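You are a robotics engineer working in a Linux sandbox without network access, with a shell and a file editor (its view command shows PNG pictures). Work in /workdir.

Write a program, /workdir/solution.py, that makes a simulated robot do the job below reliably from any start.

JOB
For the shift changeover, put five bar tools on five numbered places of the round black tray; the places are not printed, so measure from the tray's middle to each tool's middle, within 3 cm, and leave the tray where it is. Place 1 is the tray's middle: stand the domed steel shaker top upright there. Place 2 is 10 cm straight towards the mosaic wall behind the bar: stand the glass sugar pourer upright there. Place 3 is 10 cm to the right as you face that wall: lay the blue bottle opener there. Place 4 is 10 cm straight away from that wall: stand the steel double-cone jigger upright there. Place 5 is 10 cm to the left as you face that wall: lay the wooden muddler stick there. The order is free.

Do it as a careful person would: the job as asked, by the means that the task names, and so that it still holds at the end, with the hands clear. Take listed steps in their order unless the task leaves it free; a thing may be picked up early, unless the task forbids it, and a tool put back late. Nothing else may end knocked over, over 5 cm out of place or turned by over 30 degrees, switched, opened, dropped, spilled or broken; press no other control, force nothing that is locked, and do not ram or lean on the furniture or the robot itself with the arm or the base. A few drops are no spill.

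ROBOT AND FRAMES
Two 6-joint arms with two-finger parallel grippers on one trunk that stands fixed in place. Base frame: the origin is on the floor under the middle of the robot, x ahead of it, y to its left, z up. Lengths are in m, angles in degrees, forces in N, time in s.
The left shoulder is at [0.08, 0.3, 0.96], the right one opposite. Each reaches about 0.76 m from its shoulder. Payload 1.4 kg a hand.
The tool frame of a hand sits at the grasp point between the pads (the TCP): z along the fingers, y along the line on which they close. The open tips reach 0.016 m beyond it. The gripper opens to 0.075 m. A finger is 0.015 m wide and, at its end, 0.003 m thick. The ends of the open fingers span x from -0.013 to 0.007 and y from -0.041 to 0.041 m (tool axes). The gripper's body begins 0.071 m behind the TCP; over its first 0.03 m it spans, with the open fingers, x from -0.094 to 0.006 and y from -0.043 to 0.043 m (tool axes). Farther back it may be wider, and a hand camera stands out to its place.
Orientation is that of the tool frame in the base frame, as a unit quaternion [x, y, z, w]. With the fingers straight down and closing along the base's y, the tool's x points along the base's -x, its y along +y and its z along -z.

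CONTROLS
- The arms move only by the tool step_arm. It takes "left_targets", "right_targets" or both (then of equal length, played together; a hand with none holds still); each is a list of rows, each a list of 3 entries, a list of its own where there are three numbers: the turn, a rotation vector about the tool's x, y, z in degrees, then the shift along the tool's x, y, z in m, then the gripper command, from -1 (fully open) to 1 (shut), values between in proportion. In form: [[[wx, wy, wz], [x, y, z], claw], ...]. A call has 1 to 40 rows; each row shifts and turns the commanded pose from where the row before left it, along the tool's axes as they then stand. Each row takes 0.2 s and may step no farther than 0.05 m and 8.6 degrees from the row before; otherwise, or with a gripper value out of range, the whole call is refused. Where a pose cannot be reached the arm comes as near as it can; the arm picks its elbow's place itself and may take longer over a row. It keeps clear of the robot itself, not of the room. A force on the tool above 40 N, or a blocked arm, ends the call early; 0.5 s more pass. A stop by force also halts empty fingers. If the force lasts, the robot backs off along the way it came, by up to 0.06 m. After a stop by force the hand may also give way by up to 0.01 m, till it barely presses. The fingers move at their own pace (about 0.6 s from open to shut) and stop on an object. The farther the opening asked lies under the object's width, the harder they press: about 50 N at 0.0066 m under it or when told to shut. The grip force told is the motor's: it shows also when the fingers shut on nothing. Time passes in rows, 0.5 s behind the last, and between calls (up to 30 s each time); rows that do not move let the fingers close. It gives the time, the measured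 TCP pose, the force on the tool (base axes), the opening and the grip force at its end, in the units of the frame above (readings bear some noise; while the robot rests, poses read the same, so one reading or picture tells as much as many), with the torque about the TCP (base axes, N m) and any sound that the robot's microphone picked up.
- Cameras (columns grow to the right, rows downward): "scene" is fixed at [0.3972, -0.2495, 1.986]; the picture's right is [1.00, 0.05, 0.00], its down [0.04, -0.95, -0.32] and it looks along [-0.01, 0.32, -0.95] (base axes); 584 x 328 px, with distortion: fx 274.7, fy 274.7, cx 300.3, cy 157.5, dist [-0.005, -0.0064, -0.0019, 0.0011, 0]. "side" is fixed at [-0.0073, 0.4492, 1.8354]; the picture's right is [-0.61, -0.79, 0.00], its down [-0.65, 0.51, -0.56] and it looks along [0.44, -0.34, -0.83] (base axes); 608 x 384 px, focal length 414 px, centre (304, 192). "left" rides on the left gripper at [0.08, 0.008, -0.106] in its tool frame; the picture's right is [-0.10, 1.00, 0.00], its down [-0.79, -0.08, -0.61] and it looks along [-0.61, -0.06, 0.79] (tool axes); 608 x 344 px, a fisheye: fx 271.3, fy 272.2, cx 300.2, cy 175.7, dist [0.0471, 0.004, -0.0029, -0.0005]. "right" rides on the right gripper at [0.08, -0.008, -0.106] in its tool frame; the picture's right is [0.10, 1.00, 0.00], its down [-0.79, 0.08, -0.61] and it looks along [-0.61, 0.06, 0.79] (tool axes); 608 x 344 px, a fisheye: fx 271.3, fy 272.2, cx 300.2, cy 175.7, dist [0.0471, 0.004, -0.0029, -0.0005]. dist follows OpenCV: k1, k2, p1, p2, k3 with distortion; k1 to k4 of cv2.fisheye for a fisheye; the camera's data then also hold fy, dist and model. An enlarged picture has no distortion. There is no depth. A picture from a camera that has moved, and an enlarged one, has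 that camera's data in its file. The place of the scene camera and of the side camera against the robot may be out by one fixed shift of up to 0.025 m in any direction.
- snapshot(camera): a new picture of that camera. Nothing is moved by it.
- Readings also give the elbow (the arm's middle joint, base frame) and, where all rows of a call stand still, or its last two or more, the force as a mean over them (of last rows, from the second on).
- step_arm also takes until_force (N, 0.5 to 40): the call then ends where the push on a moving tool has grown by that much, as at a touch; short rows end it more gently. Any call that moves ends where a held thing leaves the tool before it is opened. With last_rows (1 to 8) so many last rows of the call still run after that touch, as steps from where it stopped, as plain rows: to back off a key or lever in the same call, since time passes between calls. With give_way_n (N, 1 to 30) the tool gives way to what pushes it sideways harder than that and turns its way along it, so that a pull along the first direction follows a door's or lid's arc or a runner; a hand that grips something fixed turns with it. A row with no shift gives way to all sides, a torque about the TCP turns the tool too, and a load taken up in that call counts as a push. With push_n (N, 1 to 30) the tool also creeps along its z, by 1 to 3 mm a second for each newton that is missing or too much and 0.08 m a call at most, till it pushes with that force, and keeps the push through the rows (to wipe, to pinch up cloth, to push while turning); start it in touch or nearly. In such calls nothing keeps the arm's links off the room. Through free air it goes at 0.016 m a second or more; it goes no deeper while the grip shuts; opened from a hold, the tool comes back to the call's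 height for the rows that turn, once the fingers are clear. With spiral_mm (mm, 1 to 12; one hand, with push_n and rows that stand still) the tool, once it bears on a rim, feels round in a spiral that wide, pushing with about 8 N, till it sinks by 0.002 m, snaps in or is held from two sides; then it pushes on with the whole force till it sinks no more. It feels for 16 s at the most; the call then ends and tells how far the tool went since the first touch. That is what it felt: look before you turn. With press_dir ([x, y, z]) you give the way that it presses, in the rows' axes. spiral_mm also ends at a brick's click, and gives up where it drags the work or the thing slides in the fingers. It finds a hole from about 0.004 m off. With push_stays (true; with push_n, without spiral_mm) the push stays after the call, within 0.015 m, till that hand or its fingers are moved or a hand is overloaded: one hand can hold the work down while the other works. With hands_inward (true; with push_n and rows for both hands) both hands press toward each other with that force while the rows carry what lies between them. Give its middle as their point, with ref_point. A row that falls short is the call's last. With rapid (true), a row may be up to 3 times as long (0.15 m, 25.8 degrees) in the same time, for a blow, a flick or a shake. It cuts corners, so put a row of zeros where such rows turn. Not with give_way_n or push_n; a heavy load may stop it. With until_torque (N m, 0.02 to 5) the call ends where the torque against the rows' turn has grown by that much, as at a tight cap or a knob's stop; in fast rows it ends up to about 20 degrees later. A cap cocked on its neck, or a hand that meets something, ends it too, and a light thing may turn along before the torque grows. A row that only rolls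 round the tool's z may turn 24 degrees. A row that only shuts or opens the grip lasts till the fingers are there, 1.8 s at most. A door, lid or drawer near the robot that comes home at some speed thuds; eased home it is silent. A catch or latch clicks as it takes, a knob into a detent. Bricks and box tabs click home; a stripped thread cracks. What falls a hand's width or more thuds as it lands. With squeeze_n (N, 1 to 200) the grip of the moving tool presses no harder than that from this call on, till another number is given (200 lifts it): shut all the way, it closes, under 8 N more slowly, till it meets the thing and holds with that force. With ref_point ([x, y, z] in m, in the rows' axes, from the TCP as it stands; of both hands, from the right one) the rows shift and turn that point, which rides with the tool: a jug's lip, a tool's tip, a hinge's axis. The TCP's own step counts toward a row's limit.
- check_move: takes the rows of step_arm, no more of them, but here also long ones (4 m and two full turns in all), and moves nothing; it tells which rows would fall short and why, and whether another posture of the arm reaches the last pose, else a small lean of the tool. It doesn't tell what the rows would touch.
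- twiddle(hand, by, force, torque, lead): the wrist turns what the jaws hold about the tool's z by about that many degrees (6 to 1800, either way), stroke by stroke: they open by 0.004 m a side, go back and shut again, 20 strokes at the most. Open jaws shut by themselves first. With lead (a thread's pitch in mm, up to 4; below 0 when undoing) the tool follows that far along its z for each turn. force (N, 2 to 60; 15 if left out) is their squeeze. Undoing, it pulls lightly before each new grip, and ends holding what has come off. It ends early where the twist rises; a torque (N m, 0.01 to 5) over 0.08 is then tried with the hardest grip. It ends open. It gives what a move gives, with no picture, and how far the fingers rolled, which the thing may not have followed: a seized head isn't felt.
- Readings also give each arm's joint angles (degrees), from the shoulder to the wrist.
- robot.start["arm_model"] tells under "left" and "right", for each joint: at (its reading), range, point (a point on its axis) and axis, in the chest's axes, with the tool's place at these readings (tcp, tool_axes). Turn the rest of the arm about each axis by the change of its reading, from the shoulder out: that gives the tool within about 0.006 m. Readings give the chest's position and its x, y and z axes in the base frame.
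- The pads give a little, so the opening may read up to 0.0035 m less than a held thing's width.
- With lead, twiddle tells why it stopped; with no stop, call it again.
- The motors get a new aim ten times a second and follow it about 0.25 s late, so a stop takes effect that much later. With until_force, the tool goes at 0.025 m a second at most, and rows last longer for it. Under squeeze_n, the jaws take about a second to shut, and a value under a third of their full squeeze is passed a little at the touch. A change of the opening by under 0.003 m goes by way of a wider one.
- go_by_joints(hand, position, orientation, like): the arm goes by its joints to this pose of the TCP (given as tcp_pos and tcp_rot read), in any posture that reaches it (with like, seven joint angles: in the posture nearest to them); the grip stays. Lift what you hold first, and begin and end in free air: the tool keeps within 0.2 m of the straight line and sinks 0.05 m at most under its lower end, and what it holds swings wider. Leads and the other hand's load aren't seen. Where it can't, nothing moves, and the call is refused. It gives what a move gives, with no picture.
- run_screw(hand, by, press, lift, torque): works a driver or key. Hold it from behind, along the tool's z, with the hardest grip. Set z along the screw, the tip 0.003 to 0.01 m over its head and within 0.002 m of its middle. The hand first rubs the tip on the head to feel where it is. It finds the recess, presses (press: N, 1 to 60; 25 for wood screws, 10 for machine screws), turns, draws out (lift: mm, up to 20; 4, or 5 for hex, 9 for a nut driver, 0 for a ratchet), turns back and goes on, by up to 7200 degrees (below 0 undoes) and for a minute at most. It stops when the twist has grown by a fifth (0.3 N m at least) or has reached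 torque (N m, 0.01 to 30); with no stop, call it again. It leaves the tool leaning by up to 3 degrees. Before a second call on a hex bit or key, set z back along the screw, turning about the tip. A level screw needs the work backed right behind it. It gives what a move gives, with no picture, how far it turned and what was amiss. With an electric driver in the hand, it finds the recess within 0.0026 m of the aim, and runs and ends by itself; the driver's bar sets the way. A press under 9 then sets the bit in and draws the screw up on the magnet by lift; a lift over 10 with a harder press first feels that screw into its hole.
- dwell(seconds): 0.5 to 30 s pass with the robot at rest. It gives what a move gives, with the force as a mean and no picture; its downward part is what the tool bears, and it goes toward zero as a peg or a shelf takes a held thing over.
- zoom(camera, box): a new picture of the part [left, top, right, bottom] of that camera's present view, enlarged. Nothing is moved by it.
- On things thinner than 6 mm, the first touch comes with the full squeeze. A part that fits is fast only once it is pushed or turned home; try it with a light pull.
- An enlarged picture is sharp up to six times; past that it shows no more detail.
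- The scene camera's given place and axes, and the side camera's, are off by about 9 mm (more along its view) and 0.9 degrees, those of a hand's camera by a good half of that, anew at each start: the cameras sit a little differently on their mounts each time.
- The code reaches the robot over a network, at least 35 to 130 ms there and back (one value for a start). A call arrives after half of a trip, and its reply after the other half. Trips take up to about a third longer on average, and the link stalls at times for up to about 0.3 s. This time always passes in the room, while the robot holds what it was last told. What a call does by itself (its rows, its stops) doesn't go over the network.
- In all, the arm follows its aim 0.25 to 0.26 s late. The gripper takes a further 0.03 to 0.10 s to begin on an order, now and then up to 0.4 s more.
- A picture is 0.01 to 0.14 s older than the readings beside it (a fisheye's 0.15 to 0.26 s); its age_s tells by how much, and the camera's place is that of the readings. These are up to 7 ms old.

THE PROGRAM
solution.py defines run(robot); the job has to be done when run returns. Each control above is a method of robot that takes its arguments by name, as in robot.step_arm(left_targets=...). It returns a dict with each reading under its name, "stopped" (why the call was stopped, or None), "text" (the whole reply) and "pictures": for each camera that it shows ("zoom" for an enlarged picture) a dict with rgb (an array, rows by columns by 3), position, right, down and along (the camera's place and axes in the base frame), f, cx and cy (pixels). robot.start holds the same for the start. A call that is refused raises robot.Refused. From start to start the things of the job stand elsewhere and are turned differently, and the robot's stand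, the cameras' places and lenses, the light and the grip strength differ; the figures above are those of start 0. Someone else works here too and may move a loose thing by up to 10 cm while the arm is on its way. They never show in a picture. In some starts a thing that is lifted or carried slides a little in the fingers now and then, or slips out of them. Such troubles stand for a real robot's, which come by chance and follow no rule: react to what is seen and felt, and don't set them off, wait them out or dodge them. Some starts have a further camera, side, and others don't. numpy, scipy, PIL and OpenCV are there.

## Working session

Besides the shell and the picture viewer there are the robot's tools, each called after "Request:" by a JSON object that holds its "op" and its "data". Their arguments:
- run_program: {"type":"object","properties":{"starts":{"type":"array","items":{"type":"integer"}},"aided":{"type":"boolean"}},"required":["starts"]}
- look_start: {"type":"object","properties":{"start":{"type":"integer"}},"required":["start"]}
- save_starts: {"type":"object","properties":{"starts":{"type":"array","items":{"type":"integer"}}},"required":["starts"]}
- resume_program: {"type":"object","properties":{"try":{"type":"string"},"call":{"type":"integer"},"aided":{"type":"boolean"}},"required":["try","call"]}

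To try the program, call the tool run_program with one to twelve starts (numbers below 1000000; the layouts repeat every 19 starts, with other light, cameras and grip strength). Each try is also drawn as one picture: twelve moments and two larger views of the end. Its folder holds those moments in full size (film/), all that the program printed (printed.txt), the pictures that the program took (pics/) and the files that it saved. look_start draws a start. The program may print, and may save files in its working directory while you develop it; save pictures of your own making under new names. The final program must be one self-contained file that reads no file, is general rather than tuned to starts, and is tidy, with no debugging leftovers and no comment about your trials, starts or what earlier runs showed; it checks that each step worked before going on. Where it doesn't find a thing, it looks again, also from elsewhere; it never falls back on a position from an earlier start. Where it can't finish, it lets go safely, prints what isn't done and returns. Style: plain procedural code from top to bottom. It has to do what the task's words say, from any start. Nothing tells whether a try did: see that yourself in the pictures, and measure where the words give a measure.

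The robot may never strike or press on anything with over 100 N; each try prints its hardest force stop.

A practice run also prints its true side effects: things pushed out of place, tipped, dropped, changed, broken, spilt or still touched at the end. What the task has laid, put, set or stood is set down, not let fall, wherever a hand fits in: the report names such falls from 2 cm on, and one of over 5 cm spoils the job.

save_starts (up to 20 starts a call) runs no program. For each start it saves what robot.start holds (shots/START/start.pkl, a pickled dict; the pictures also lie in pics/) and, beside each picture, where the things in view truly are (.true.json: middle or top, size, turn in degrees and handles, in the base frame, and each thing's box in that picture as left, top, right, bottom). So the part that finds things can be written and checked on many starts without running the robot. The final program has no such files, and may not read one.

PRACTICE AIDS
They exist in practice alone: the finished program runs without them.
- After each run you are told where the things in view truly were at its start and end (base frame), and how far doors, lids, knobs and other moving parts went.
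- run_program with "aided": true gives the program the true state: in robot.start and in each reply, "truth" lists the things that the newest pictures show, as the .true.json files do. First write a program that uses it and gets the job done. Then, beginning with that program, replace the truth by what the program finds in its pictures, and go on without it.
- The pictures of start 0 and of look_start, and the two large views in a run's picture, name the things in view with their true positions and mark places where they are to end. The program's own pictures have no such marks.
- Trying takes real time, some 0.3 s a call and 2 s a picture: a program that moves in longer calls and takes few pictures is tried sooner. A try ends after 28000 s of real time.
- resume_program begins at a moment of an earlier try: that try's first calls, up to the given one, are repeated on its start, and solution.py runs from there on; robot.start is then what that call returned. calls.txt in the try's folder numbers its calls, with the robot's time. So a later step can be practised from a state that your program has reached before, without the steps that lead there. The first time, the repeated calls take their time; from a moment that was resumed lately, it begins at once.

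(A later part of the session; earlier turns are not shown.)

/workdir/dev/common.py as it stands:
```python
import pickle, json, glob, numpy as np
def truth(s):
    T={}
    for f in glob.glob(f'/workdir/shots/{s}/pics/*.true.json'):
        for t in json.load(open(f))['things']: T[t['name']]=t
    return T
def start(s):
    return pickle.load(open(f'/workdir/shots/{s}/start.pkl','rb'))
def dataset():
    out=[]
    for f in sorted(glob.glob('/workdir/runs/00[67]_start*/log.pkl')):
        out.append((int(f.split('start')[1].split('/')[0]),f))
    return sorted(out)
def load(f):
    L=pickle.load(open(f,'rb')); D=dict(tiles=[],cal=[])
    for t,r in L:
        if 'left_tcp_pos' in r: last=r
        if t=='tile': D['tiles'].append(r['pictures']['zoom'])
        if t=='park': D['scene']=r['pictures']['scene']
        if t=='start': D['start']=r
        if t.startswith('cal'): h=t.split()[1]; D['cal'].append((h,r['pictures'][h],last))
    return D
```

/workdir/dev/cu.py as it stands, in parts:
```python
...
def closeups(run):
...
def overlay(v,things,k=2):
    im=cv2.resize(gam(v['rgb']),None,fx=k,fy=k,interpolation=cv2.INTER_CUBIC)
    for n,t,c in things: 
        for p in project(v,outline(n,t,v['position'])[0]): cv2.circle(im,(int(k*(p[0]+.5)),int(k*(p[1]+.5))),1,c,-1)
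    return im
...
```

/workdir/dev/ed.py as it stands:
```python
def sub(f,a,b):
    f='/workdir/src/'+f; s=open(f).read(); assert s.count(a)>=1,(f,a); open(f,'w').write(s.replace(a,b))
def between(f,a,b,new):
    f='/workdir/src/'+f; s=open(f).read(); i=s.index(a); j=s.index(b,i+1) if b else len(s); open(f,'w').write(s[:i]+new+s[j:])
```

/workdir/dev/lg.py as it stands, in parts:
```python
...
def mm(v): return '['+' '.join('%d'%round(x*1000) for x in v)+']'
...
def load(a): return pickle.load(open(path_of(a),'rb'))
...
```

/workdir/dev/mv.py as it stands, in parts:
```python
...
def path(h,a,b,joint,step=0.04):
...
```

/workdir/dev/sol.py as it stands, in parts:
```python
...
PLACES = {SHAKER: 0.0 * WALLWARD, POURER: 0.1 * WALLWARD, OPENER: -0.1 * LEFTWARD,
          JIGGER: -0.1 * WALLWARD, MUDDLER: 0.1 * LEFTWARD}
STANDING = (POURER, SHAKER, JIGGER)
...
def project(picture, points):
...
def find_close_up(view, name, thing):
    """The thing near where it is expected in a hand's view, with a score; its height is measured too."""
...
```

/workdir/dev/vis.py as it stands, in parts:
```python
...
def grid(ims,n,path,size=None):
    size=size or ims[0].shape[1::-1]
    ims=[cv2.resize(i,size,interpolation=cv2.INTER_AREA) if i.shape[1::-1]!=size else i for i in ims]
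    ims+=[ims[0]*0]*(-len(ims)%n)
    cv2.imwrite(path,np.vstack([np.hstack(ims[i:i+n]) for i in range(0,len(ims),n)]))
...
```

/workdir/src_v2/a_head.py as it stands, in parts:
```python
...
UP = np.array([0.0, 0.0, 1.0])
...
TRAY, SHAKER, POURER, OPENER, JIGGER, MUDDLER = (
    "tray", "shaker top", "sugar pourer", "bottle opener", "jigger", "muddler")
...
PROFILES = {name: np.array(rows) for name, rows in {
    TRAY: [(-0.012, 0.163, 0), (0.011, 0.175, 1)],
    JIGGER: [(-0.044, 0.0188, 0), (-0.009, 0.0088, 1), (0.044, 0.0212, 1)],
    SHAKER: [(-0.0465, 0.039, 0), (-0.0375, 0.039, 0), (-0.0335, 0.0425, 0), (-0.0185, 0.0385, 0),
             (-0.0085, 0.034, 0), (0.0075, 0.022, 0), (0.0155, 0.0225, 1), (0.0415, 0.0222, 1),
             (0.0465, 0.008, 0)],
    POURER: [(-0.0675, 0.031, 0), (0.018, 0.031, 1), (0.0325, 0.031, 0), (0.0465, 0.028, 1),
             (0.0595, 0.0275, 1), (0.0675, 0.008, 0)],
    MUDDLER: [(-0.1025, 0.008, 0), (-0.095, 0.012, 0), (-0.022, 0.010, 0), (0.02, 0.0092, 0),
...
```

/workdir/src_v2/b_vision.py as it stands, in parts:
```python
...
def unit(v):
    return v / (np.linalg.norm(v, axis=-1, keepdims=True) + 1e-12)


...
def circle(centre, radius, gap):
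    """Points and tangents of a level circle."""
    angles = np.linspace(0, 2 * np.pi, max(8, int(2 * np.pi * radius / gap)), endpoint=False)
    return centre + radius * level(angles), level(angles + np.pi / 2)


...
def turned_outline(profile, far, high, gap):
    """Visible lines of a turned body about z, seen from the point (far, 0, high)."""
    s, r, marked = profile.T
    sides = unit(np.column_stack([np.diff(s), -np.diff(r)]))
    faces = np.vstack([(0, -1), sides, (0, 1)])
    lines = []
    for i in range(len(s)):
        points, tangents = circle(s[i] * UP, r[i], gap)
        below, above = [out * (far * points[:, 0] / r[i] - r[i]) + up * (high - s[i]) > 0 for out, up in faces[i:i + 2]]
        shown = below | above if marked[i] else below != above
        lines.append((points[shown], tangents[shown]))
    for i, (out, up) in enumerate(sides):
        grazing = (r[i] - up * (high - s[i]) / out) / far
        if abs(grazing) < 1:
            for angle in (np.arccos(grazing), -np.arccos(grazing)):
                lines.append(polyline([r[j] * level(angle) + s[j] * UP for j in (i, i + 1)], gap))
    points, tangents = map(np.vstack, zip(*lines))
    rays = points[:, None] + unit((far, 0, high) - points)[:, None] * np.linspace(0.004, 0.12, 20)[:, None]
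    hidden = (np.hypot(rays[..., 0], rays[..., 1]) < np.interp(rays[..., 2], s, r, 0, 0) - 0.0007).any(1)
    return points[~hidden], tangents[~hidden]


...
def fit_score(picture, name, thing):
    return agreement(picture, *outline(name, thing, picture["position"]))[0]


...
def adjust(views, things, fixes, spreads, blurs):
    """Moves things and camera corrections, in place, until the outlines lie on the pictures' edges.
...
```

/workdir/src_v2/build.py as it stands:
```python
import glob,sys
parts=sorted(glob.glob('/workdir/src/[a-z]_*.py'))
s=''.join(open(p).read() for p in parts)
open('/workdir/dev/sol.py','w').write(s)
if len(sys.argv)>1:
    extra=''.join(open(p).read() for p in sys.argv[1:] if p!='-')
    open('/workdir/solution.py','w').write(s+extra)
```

View /workdir/v/a.png

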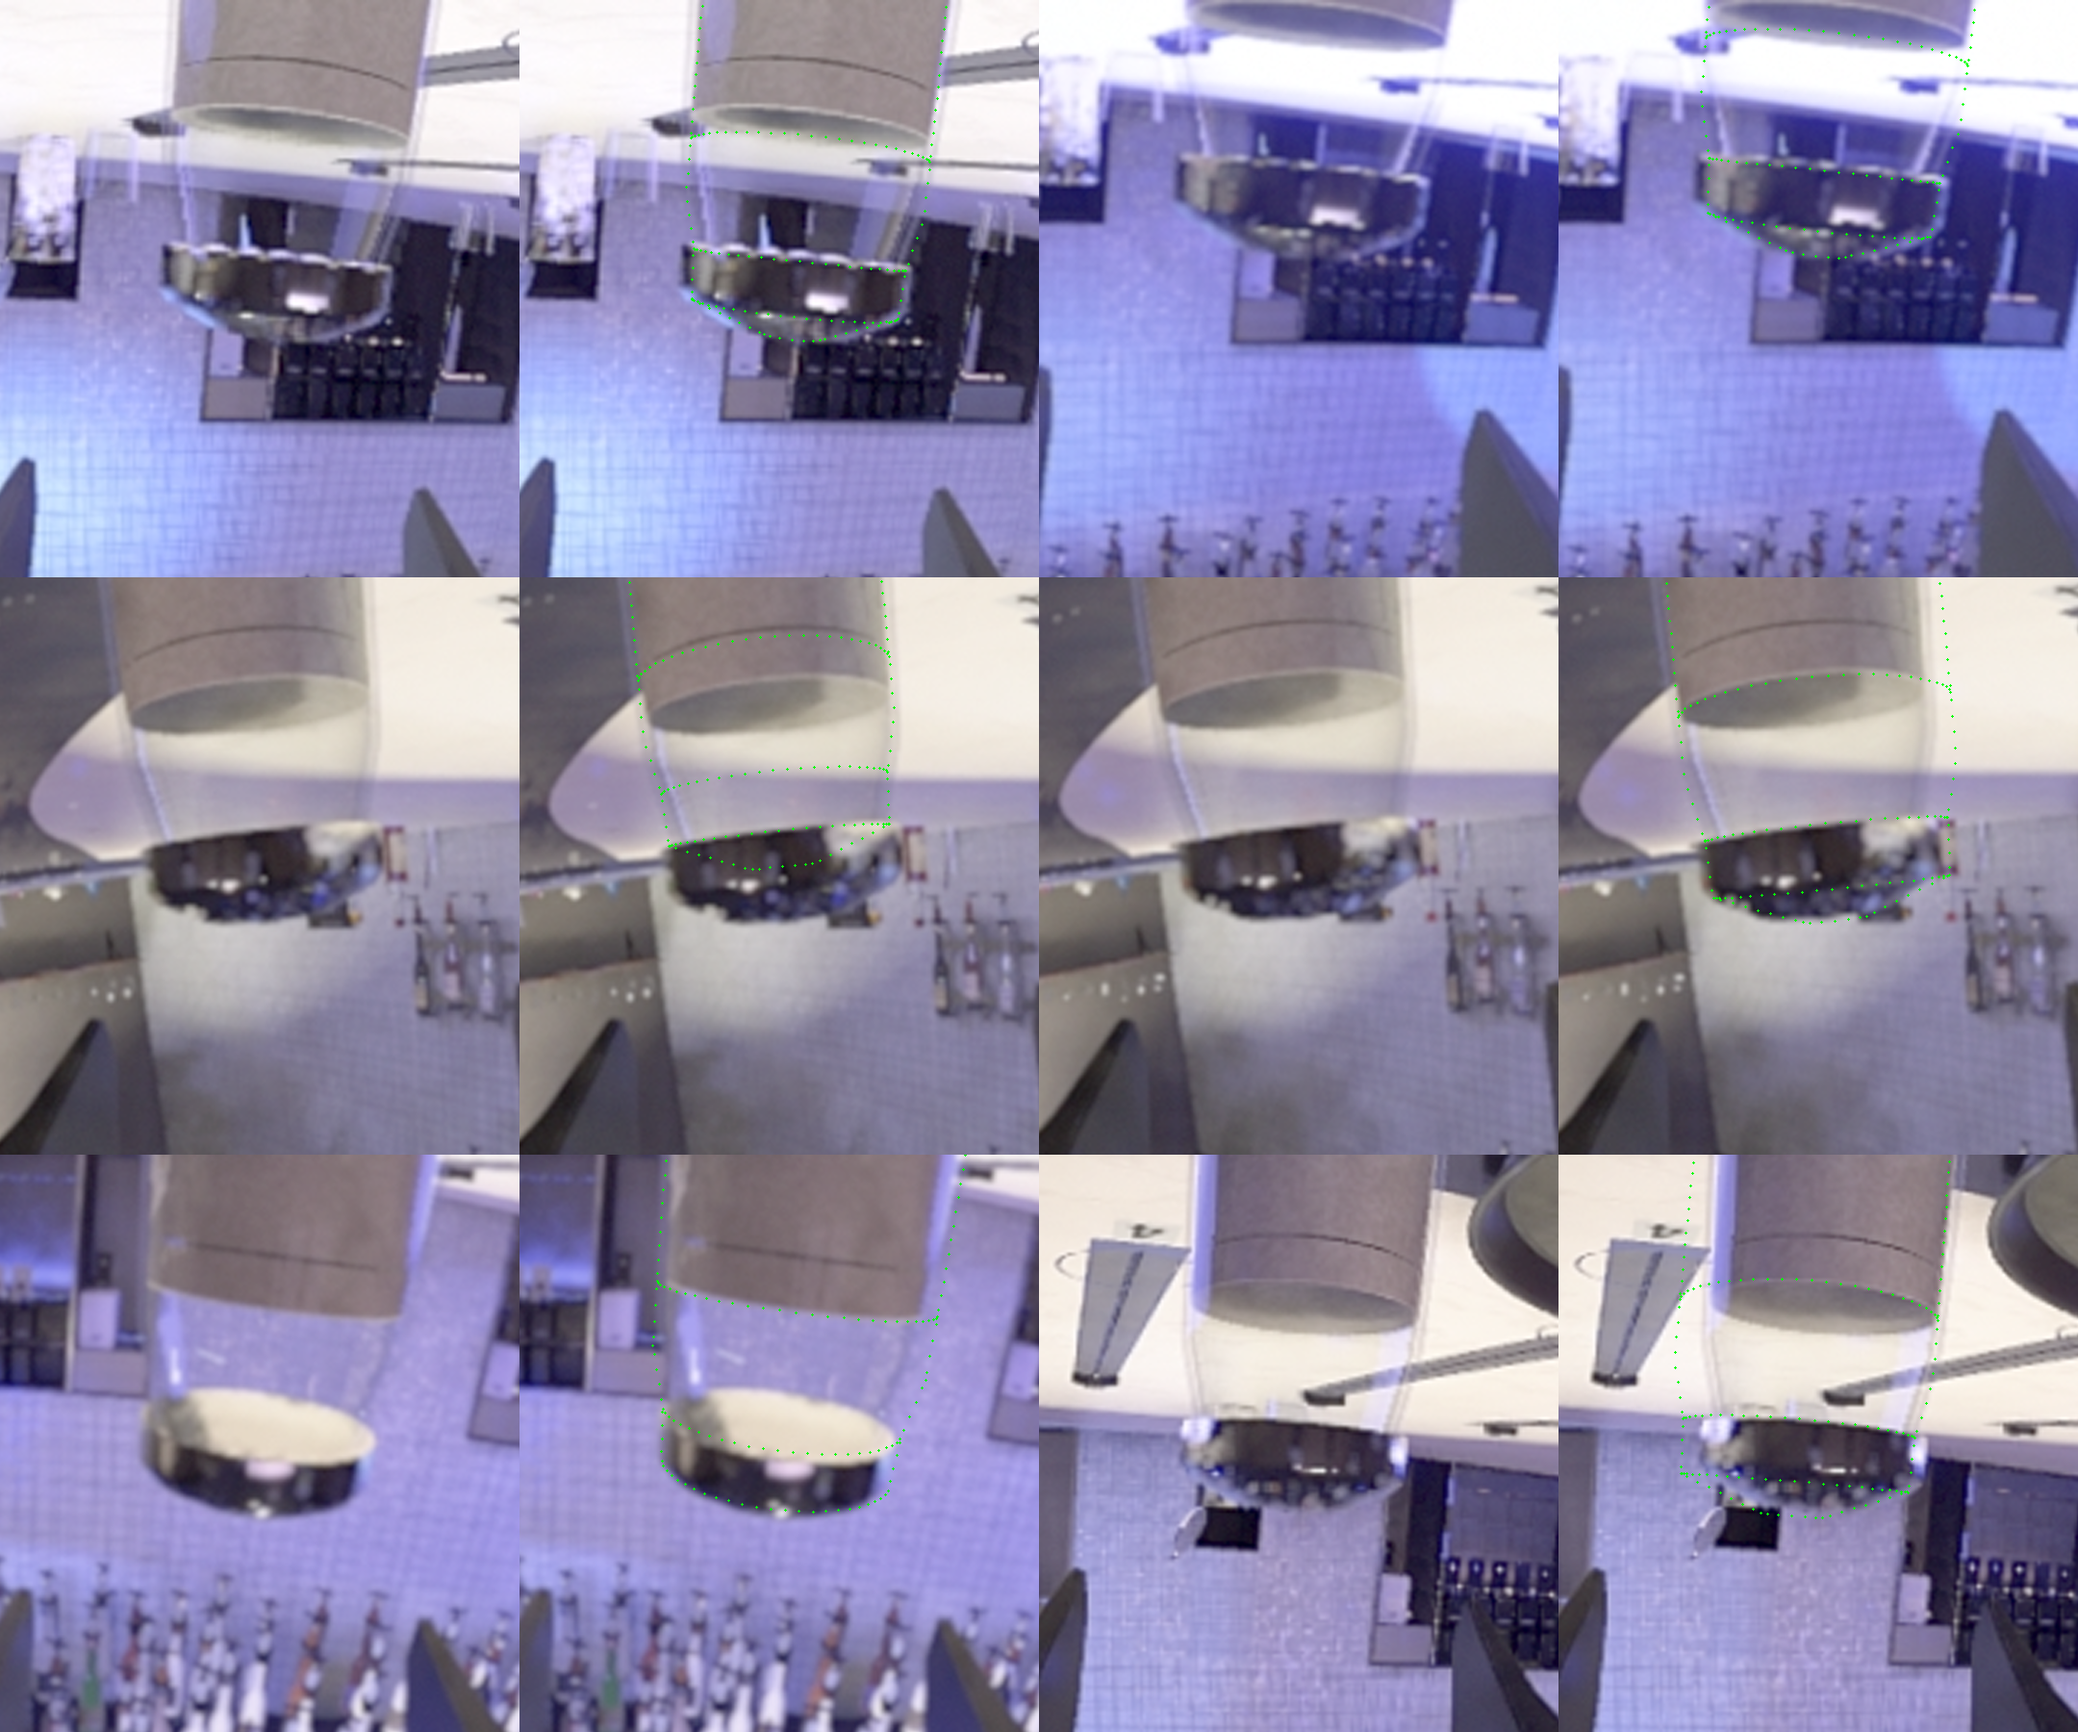

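```bash
cd /workdir/dev; python -c "
from common import *
for n,t in truth(0).items(): print(n,{k:v for k,v in t.items() if k not in('box','name')})
"; for r in 018_start8 018_start12 018_start13 018_start15 018_start18 018_start19 018_start20; do python lg.py $r 0 999 | grep -E "claw 1.00|MOVE" | awk '{if($2=="MOVE")n=$3; else printf "%s %s; ", n, $6}'; echo; done; cat ca.py tc.py
```

```text
shaker top {'centre': [0.401, -0.261, 0.946], 'size': [0.086, 0.084, 0.093], 'yaw': 151.0, 'tilt': 0, 'foot_top_z': [0.9, 0.993], 'handles': [[0.401, -0.261, 0.977]]}
round tray {'centre': [0.527, 0.028, 0.912], 'size': [0.35, 0.35, 0.024], 'yaw': -90.0, 'tilt': 0, 'foot_top_z': [0.9, 0.924]}
sugar pourer {'centre': [0.514, -0.212, 0.967], 'size': [0.068, 0.068, 0.135], 'yaw': 91.0, 'tilt': 0, 'foot_top_z': [0.9, 1.035]}
bottle opener {'centre': [0.499, -0.364, 0.912], 'size': [0.14, 0.041, 0.023], 'yaw': 0.0, 'tilt': 0, 'foot_top_z': [0.9, 0.923], 'handles': [[0.468, -0.364, 0.911]]}
jigger {'centre': [0.499, 0.541, 0.944], 'size': [0.044, 0.042, 0.088], 'yaw': -11.0, 'tilt': 0, 'foot_top_z': [0.9, 0.988]}
muddler {'centre': [0.521, 0.391, 0.914], 'size': [0.205, 0.028, 0.028], 'yaw': 0.0, 'tilt': 0, 'foot_top_z': [0.9, 0.928], 'handles': [[0.48, 0.391, 0.912]]}
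bottle 0.0205; muddler 0.0174; sugar 0.0526; shaker 0.0446; jigger 0.0401; 
muddler 0.0169; sugar 0.0531; bottle 0.0186; shaker 0.0441; jigger 0.0388; 
sugar 0.0533; shaker 0.0442; bottle 0.0216; jigger 0.0386; shaker 0.0453; muddler 0.0172; 
bottle 0.0182; muddler 0.0169; sugar 0.0508; sugar 0.0528; shaker 0.044; jigger 0.04; 
bottle 0.0194; muddler 0.0174; shaker 0.0448; jigger 0.038; sugar 0.05; 
bottle 0.0196; muddler 0.0174; shaker 0.0449; jigger 0.0385; sugar 0.0531; 
jigger 0.0402; muddler 0.0172; shaker 0.0452; sugar 0.0505; bottle 0.0188; sugar 0.0519; 
"""calibration data of runs (new logs) and of the old dataset"""
from cu import *
import common
def caldata(run):
    L=load(run); tiles=[]; HV={h:[] for h in SIDES}
    for e in L:
        if e[0]=='call':
            if 't' in e[3]: last=e[3]
            if e[1]=='zoom': tiles.append(unslim(e[3])['pictures']['zoom'])
            if e[1]=='snapshot': h=e[2]['camera']; HV[h].append(hand_view(R(e[3]),{'reading':last},h))
        if e[0]=='note' and e[1]=='calibrate': break
    sc=joined(tiles); sc.update(pivot=sc['position'],levers={'scene':np.eye(6)}); return sc,HV
class R2:
    def __init__(s,h,p): s.r={'pictures':{h:p}}
    def snapshot(s,camera): return s.r
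def olddata(f):
    D=common.load(f); sc=joined(D['tiles']); sc.update(pivot=sc['position'],levers={'scene':np.eye(6)})
    return sc,{h:[hand_view(R2(h,p),{'reading':r},h) for hh,p,r in D['cal'] if hh==h] for h in SIDES}
K=np.repeat([57.3,1000],3)
def per_view(h,views,T):
    fg=find_fingers(views); out=[]
    for v in views:
        w=in_the_room(v,fg,pose_for(h,v['joints'])); w['levers']={h:np.diag(np.repeat([.04,.005],3))}
        best=[]
        for seed in range(2):
            z,sh=rough_fix(h,[w],T,np.random.default_rng(seed)); fx={h:z-np.r_[0,0,0,sh]/.005}
            adjust([w],dict(T),fx,{h:np.repeat([3,6.],3)},(4,3,2,1.5)); c=corrected(w,fx)
            best.append((np.mean([fit_score(c,n,T[n]) for n in T])+fit_score(c,TRAY,T[TRAY]),w['levers'][h]@fx[h]))
        out.append(max(best,key=lambda e:e[0]))
    return fg,out
if __name__=='__main__':
  for run in sys.argv[1:]:
    sc,HV=caldata(run); T=things_of(int(run.split('start')[1]))
    F=find_all(sc,{}); fx={'scene':np.zeros(6)}
    d=np.mean([F[n]['middle']-T[n]['middle'] for n in T],0); fx['scene'][3:]=-d
    adjust([sc],dict(T),fx,{'scene':np.repeat([.05,.05],3)},(8,6,4,3,2,1.5)); G=dict(T)
    adjust([sc],G,fx,{n:np.array([.01,.01,1e-5,.05]) for n in T},(2,1.5))
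    print(run,'scene',fx['scene']*K,[mm((G[n]['middle']-T[n]['middle'])[:2]) for n in T])
    c=[e for e in load(run) if e[0]=='note' and e[1]=='calibrate'][0][2]; print('  est',c[3]['scene']*K)
    for h in SIDES:
        fg,out=per_view(h,HV[h],T); print(h,'fingers',mm(fg))
        for v,(s,t) in zip(HV[h],out): print('  ',f1(np.degrees(v['joints'])),'%.2f'%s,t*K,'est',joint_levers(h,v['joints'])@c[2][h]*K)
"""offline detection + calibration"""
from ca import *
import time
S=[(s,olddata,f) for s,f in common.dataset()]+[(s,caldata,f'011_start{s}') for s in (2,5,9)]
for s,fn,f in S[int(sys.argv[1])::int(sys.argv[2])]:
    sc,HV=fn(f); T=things_of(s); W=dict(things=find_all(sc,{}),fingers={},random=np.random.default_rng(0))
    q=calibrate(W,sc,HV)
    print(s,'%.2f'%q,' '.join(n[:4]+mm((W['things'][n]['middle']-T[n]['middle'])[:2]) if n in W['things'] else n+' MISSING' for n in T),*[np.degrees(W['fixes'][h]) for h in SIDES],flush=True)
```

```bash
cd /workdir/dev; cat > /tmp/e.py <<'E'
import sys; sys.path.insert(0,'/workdir/dev')
from ed import *
sub('b_vision.py','''    for i in range(len(s)):
        points, tangents = circle(s[i] * UP, r[i], gap)''','''    for i in np.flatnonzero(r):
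        points, tangents = circle(s[i] * UP, r[i], gap)''')
sub('b_vision.py','''        if abs(grazing) < 1:''','''        if abs(grazing) < 1 and r[i] * r[i + 1]:''')
sub('a_head.py','''    POURER: [(-0.0675, 0.031, 0), (0.018, 0.031, 1), (0.0325, 0.031, 0), (0.0465, 0.028, 1),
             (0.0595, 0.0275, 1), (0.0675, 0.008, 0)],''','''    POURER: [(-0.0675, 0.030, 0), (0.016, 0.030, 1), (0.0161, 0.0, 0), (0.0464, 0.0, 0), (0.0465, 0.029, 1),
             (0.0585, 0.028, 0), (0.0675, 0.008, 0)],''')
E
python /tmp/e.py; cd ../src; python build.py; cd ../dev
cat > mkc.py <<'E'
from cu import *
import os
runs=sorted(os.path.basename(os.path.dirname(f)) for f in glob.glob('/workdir/runs/01[78]_*/log.pkl'))
C=[]
for r in runs:
    for c in closeups(r):
        c['view']={k:(v.astype(np.float16) if k in('edges','sharp') else v) for k,v in c['view'].items() if k not in('texture','colour')}
        C.append(c)
pickle.dump(C,open('closeups.pkl','wb')); print(len(C))
E
python mkc.py; ls -la closeups.pkl
```

```text
78
-rw-r--r-- 1 agent agent 277421012 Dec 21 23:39 closeups.pkl
```

```bash
cd /workdir/dev; cat > fp.py <<'E'
from cu import *
import sol
def loadC(name=None):
    C=[c for c in pickle.load(open('closeups.pkl','rb')) if name in(None,c['name'])]
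    for c in C:
        for k in('edges','sharp'): c['view'][k]=c['view'][k].astype(np.float32)
    return C
def tight(c,t,k=2,w=130,h=170):
    v=c['view']; u=project(v,t['middle']+(0.02*UP if c['name'] in STANDING else 0)); x=int(np.clip(u[0]-w/2,0,608-w)); y=int(np.clip(u[1]-h/2,0,344-h))
    return overlay(v,[(c['name'],t,(0,255,0))],k)[k*y:k*(y+h),k*x:k*(x+w)]
if __name__=='__main__':
    name=[n for n in PLACES if n.startswith(sys.argv[1])][0]
    ims=[]
    for c in loadC(name):
        s,t=find_close_up(c['view'],name,c['expected']); print(c['run'],c['n'],'%.2f'%s,mm(t['middle']-c['expected']['middle']),'was %.2f'%c['score'],mm(c['seen']['middle']-c['expected']['middle']),'dist',mm(c['view']['position']-t['middle']))
        ims.append(tight(c,t))
    grid(ims,6,'../v/a.png')
E
python fp.py sugar
```

```text
017_start11 73 0.54 [9 9 8] was 0.38 [2 8 5] dist [-178 -42 -8]
017_start2 142 0.46 [9 7 4] was 0.49 [16 9 4] dist [-196 -50 45]
017_start4 73 0.51 [18 -10 8] was 0.41 [5 -1 5] dist [-164 110 35]
017_start5 57 0.54 [11 3 0] was 0.46 [7 2 0] dist [-190 -12 31]
017_start6 80 0.65 [7 6 0] was 0.41 [3 6 0] dist [-181 -48 61]
017_start7 30 0.61 [3 7 5] was 0.42 [2 6 3] dist [-150 -94 -2]
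018_start12 56 0.46 [10 10 3] was 0.43 [-1 7 1] dist [-186 -47 24]
018_start13 44 0.42 [9 5 9] was 0.29 [0 6 3] dist [-189 -16 -9]
018_start15 74 0.54 [5 -17 10] was 0.30 [5 -19 -3] dist [-112 164 53]
018_start15 93 0.55 [2 -13 9] was 0.38 [-1 -5 9] dist [-111 159 53]
018_start16 141 0.65 [9 0 0] was 0.48 [7 1 0] dist [-191 22 89]
018_start18 120 0.48 [7 13 2] was 0.53 [17 18 3] dist [-181 -85 41]
018_start19 130 0.50 [8 4 3] was 0.30 [-2 -2 4] dist [-198 -46 61]
018_start20 103 0.42 [18 15 4] was 0.43 [17 14 3] dist [-181 -84 42]
018_start20 151 0.65 [8 -5 -1] was 0.48 [7 -4 -1] dist [-172 79 121]
018_start8 80 0.67 [11 15 3] was 0.48 [4 9 1] dist [-145 -135 17]
```

View /workdir/v/a.png

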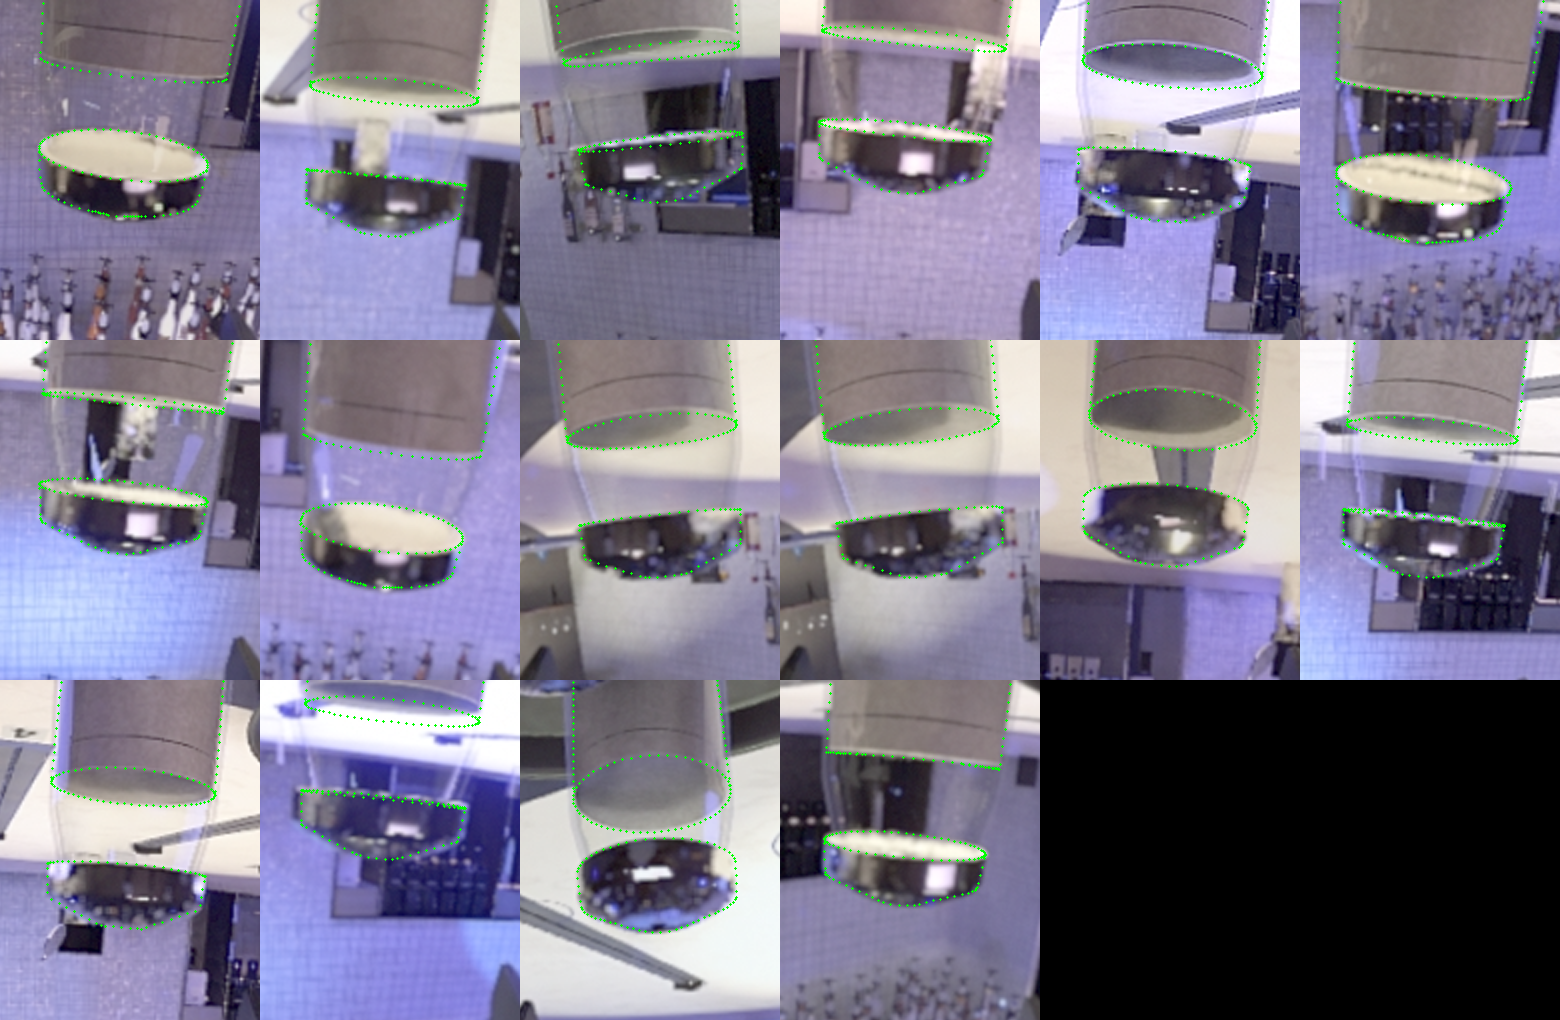

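```bash
cd /workdir/dev; cat > fp2.py <<'E'
from fp import *
name=[n for n in PLACES if n.startswith(sys.argv[1])][0]
C=[c for c in loadC(name) if c['score']>0.2]
P=PROFILES[name]
if name==POURER:
    P[:]=[(-0.0675, 0.0285, 0), (0.0185, 0.0285, 1), (0.0186, 0.0, 0), (0.0474, 0.0, 0), (0.0475, 0.0275, 1),(0.059, 0.0266, 0), (0.0675, 0.008, 0)]
    groups=[([0,1],1),([1,2],0),([3,4],0),([4],1),([5],0),([5],1),([6],1)]
else:
    groups=[([i],1) for i in range(len(P))]+[([i],0) for i in range(1,len(P)-1)]
for c in C: c['t']=find_close_up(c['view'],name,c['expected'])[1]
def ev(keep=False):
    S=[];R=[];Z=[]
    for c in C:
        f={name:dict(c['t'])}; adjust([c['view']],f,{}, {name:np.array([.004,.004,.002,.05])},(1.5,))
        if keep: c['t']=f[name]
        S.append(fit_score(c['view'],name,f[name])); d=f[name]['middle']-c['expected']['middle']
        R.append(d@unit(c['expected']['middle']-c['view']['position'])); Z.append(d[2])
    return np.mean(S)-(np.mean(R)/0.03)**2,np.mean(S),np.mean(R),np.std(R),np.mean(Z)
for step in (.001,.001,.0005,.0005):
    ev(True); best=ev(); print(np.round(best,4).tolist(),flush=True)
    for rows,col in groups:
        for sg in(1,-1):
            ok=False
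            while True:
                P[rows,col]+=sg*step; e=ev() if (np.diff(P[:,0])>0).all() else (-1,)
                if e[0]>best[0]+.0005: best=e; ok=True
                else: P[rows,col]-=sg*step; break
            if ok: break
print(np.round(best,4).tolist(),P.round(4).tolist())
E
(python fp2.py sugar > o0 &) ; python fp2.py shaker > o1; sleep 5; cat o0 o1; python fp.py shaker
```

```text
[0.5487, 0.5501, 0.0011, 0.0027, 0.0026]
[0.5804, 0.5811, 0.0008, 0.0035, 0.0029]
[0.5797, 0.5806, 0.0009, 0.0039, 0.0029]
[0.5788, 0.58, 0.001, 0.0043, 0.0029]
[0.5788, 0.58, 0.001, 0.0043, 0.0029] [[-0.0675, 0.0275, 0.0], [0.0175, 0.0275, 1.0], [0.0176, 0.0, 0.0], [0.0474, 0.0, 0.0], [0.0475, 0.0265, 1.0], [0.059, 0.0256, 0.0], [0.0675, 0.009, 0.0]]
[0.4016, 0.4022, -0.0008, 0.0038, 0.0017]
[0.4632, 0.4642, 0.0009, 0.0031, 0.0002]
[0.4742, 0.4743, 0.0003, 0.0033, 0.0]
[0.4773, 0.4773, -0.0001, 0.0035, 0.0]
[0.4773, 0.4773, -0.0001, 0.0035, 0.0] [[-0.0465, 0.034, 0.0], [-0.0385, 0.039, 0.0], [-0.0315, 0.042, 0.0], [-0.0185, 0.0385, 0.0], [-0.0095, 0.037, 0.0], [0.0065, 0.025, 0.0], [0.0115, 0.021, 1.0], [0.0435, 0.0222, 1.0], [0.0465, 0.009, 0.0]]
017_start11 51 0.43 [-3 4 1] was 0.43 [-3 4 1] dist [-167 -38 98]
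017_start11 94 0.35 [5 -5 0] was 0.35 [5 -5 0] dist [-156 103 84]
017_start2 98 0.38 [-4 1 0] was 0.38 [-4 1 0] dist [-168 -75 87]
017_start4 94 0.46 [2 -1 1] was 0.46 [2 -1 1] dist [-113 112 124]
017_start5 105 0.39 [-5 -6 5] was 0.39 [-5 -6 5] dist [-103 151 94]
017_start6 103 0.41 [-1 2 0] was 0.41 [-1 2 0] dist [-164 -43 91]
017_start7 116 0.37 [0 -1 8] was 0.37 [0 -1 8] dist [-113 143 83]
018_start12 104 0.34 [3 4 0] was 0.34 [3 4 0] dist [-176 -43 80]
018_start13 32 0.09 [-9 9 0] was 0.09 [-9 9 0] dist [-101 140 71]
018_start13 69 0.34 [-12 -1 -1] was 0.34 [-12 -1 -1] dist [-169 -42 61]
018_start13 139 0.47 [-3 -2 2] was 0.47 [-3 -2 2] dist [-132 95 130]
018_start15 114 0.34 [-3 0 8] was 0.34 [-3 0 8] dist [-98 140 81]
018_start16 106 0.07 [-3 7 1] was 0.07 [-3 7 1] dist [-157 12 130]
018_start16 118 0.50 [-3 0 1] was 0.50 [-3 0 1] dist [-154 20 130]
018_start18 76 0.45 [-2 3 1] was 0.45 [-2 3 1] dist [-151 -99 97]
018_start19 82 0.40 [-3 1 0] was 0.40 [-3 1 0] dist [-172 -42 108]
018_start20 80 0.45 [0 4 -1] was 0.45 [0 4 -1] dist [-154 -68 103]
018_start8 103 0.37 [3 3 0] was 0.37 [3 3 0] dist [-172 -72 67]
```

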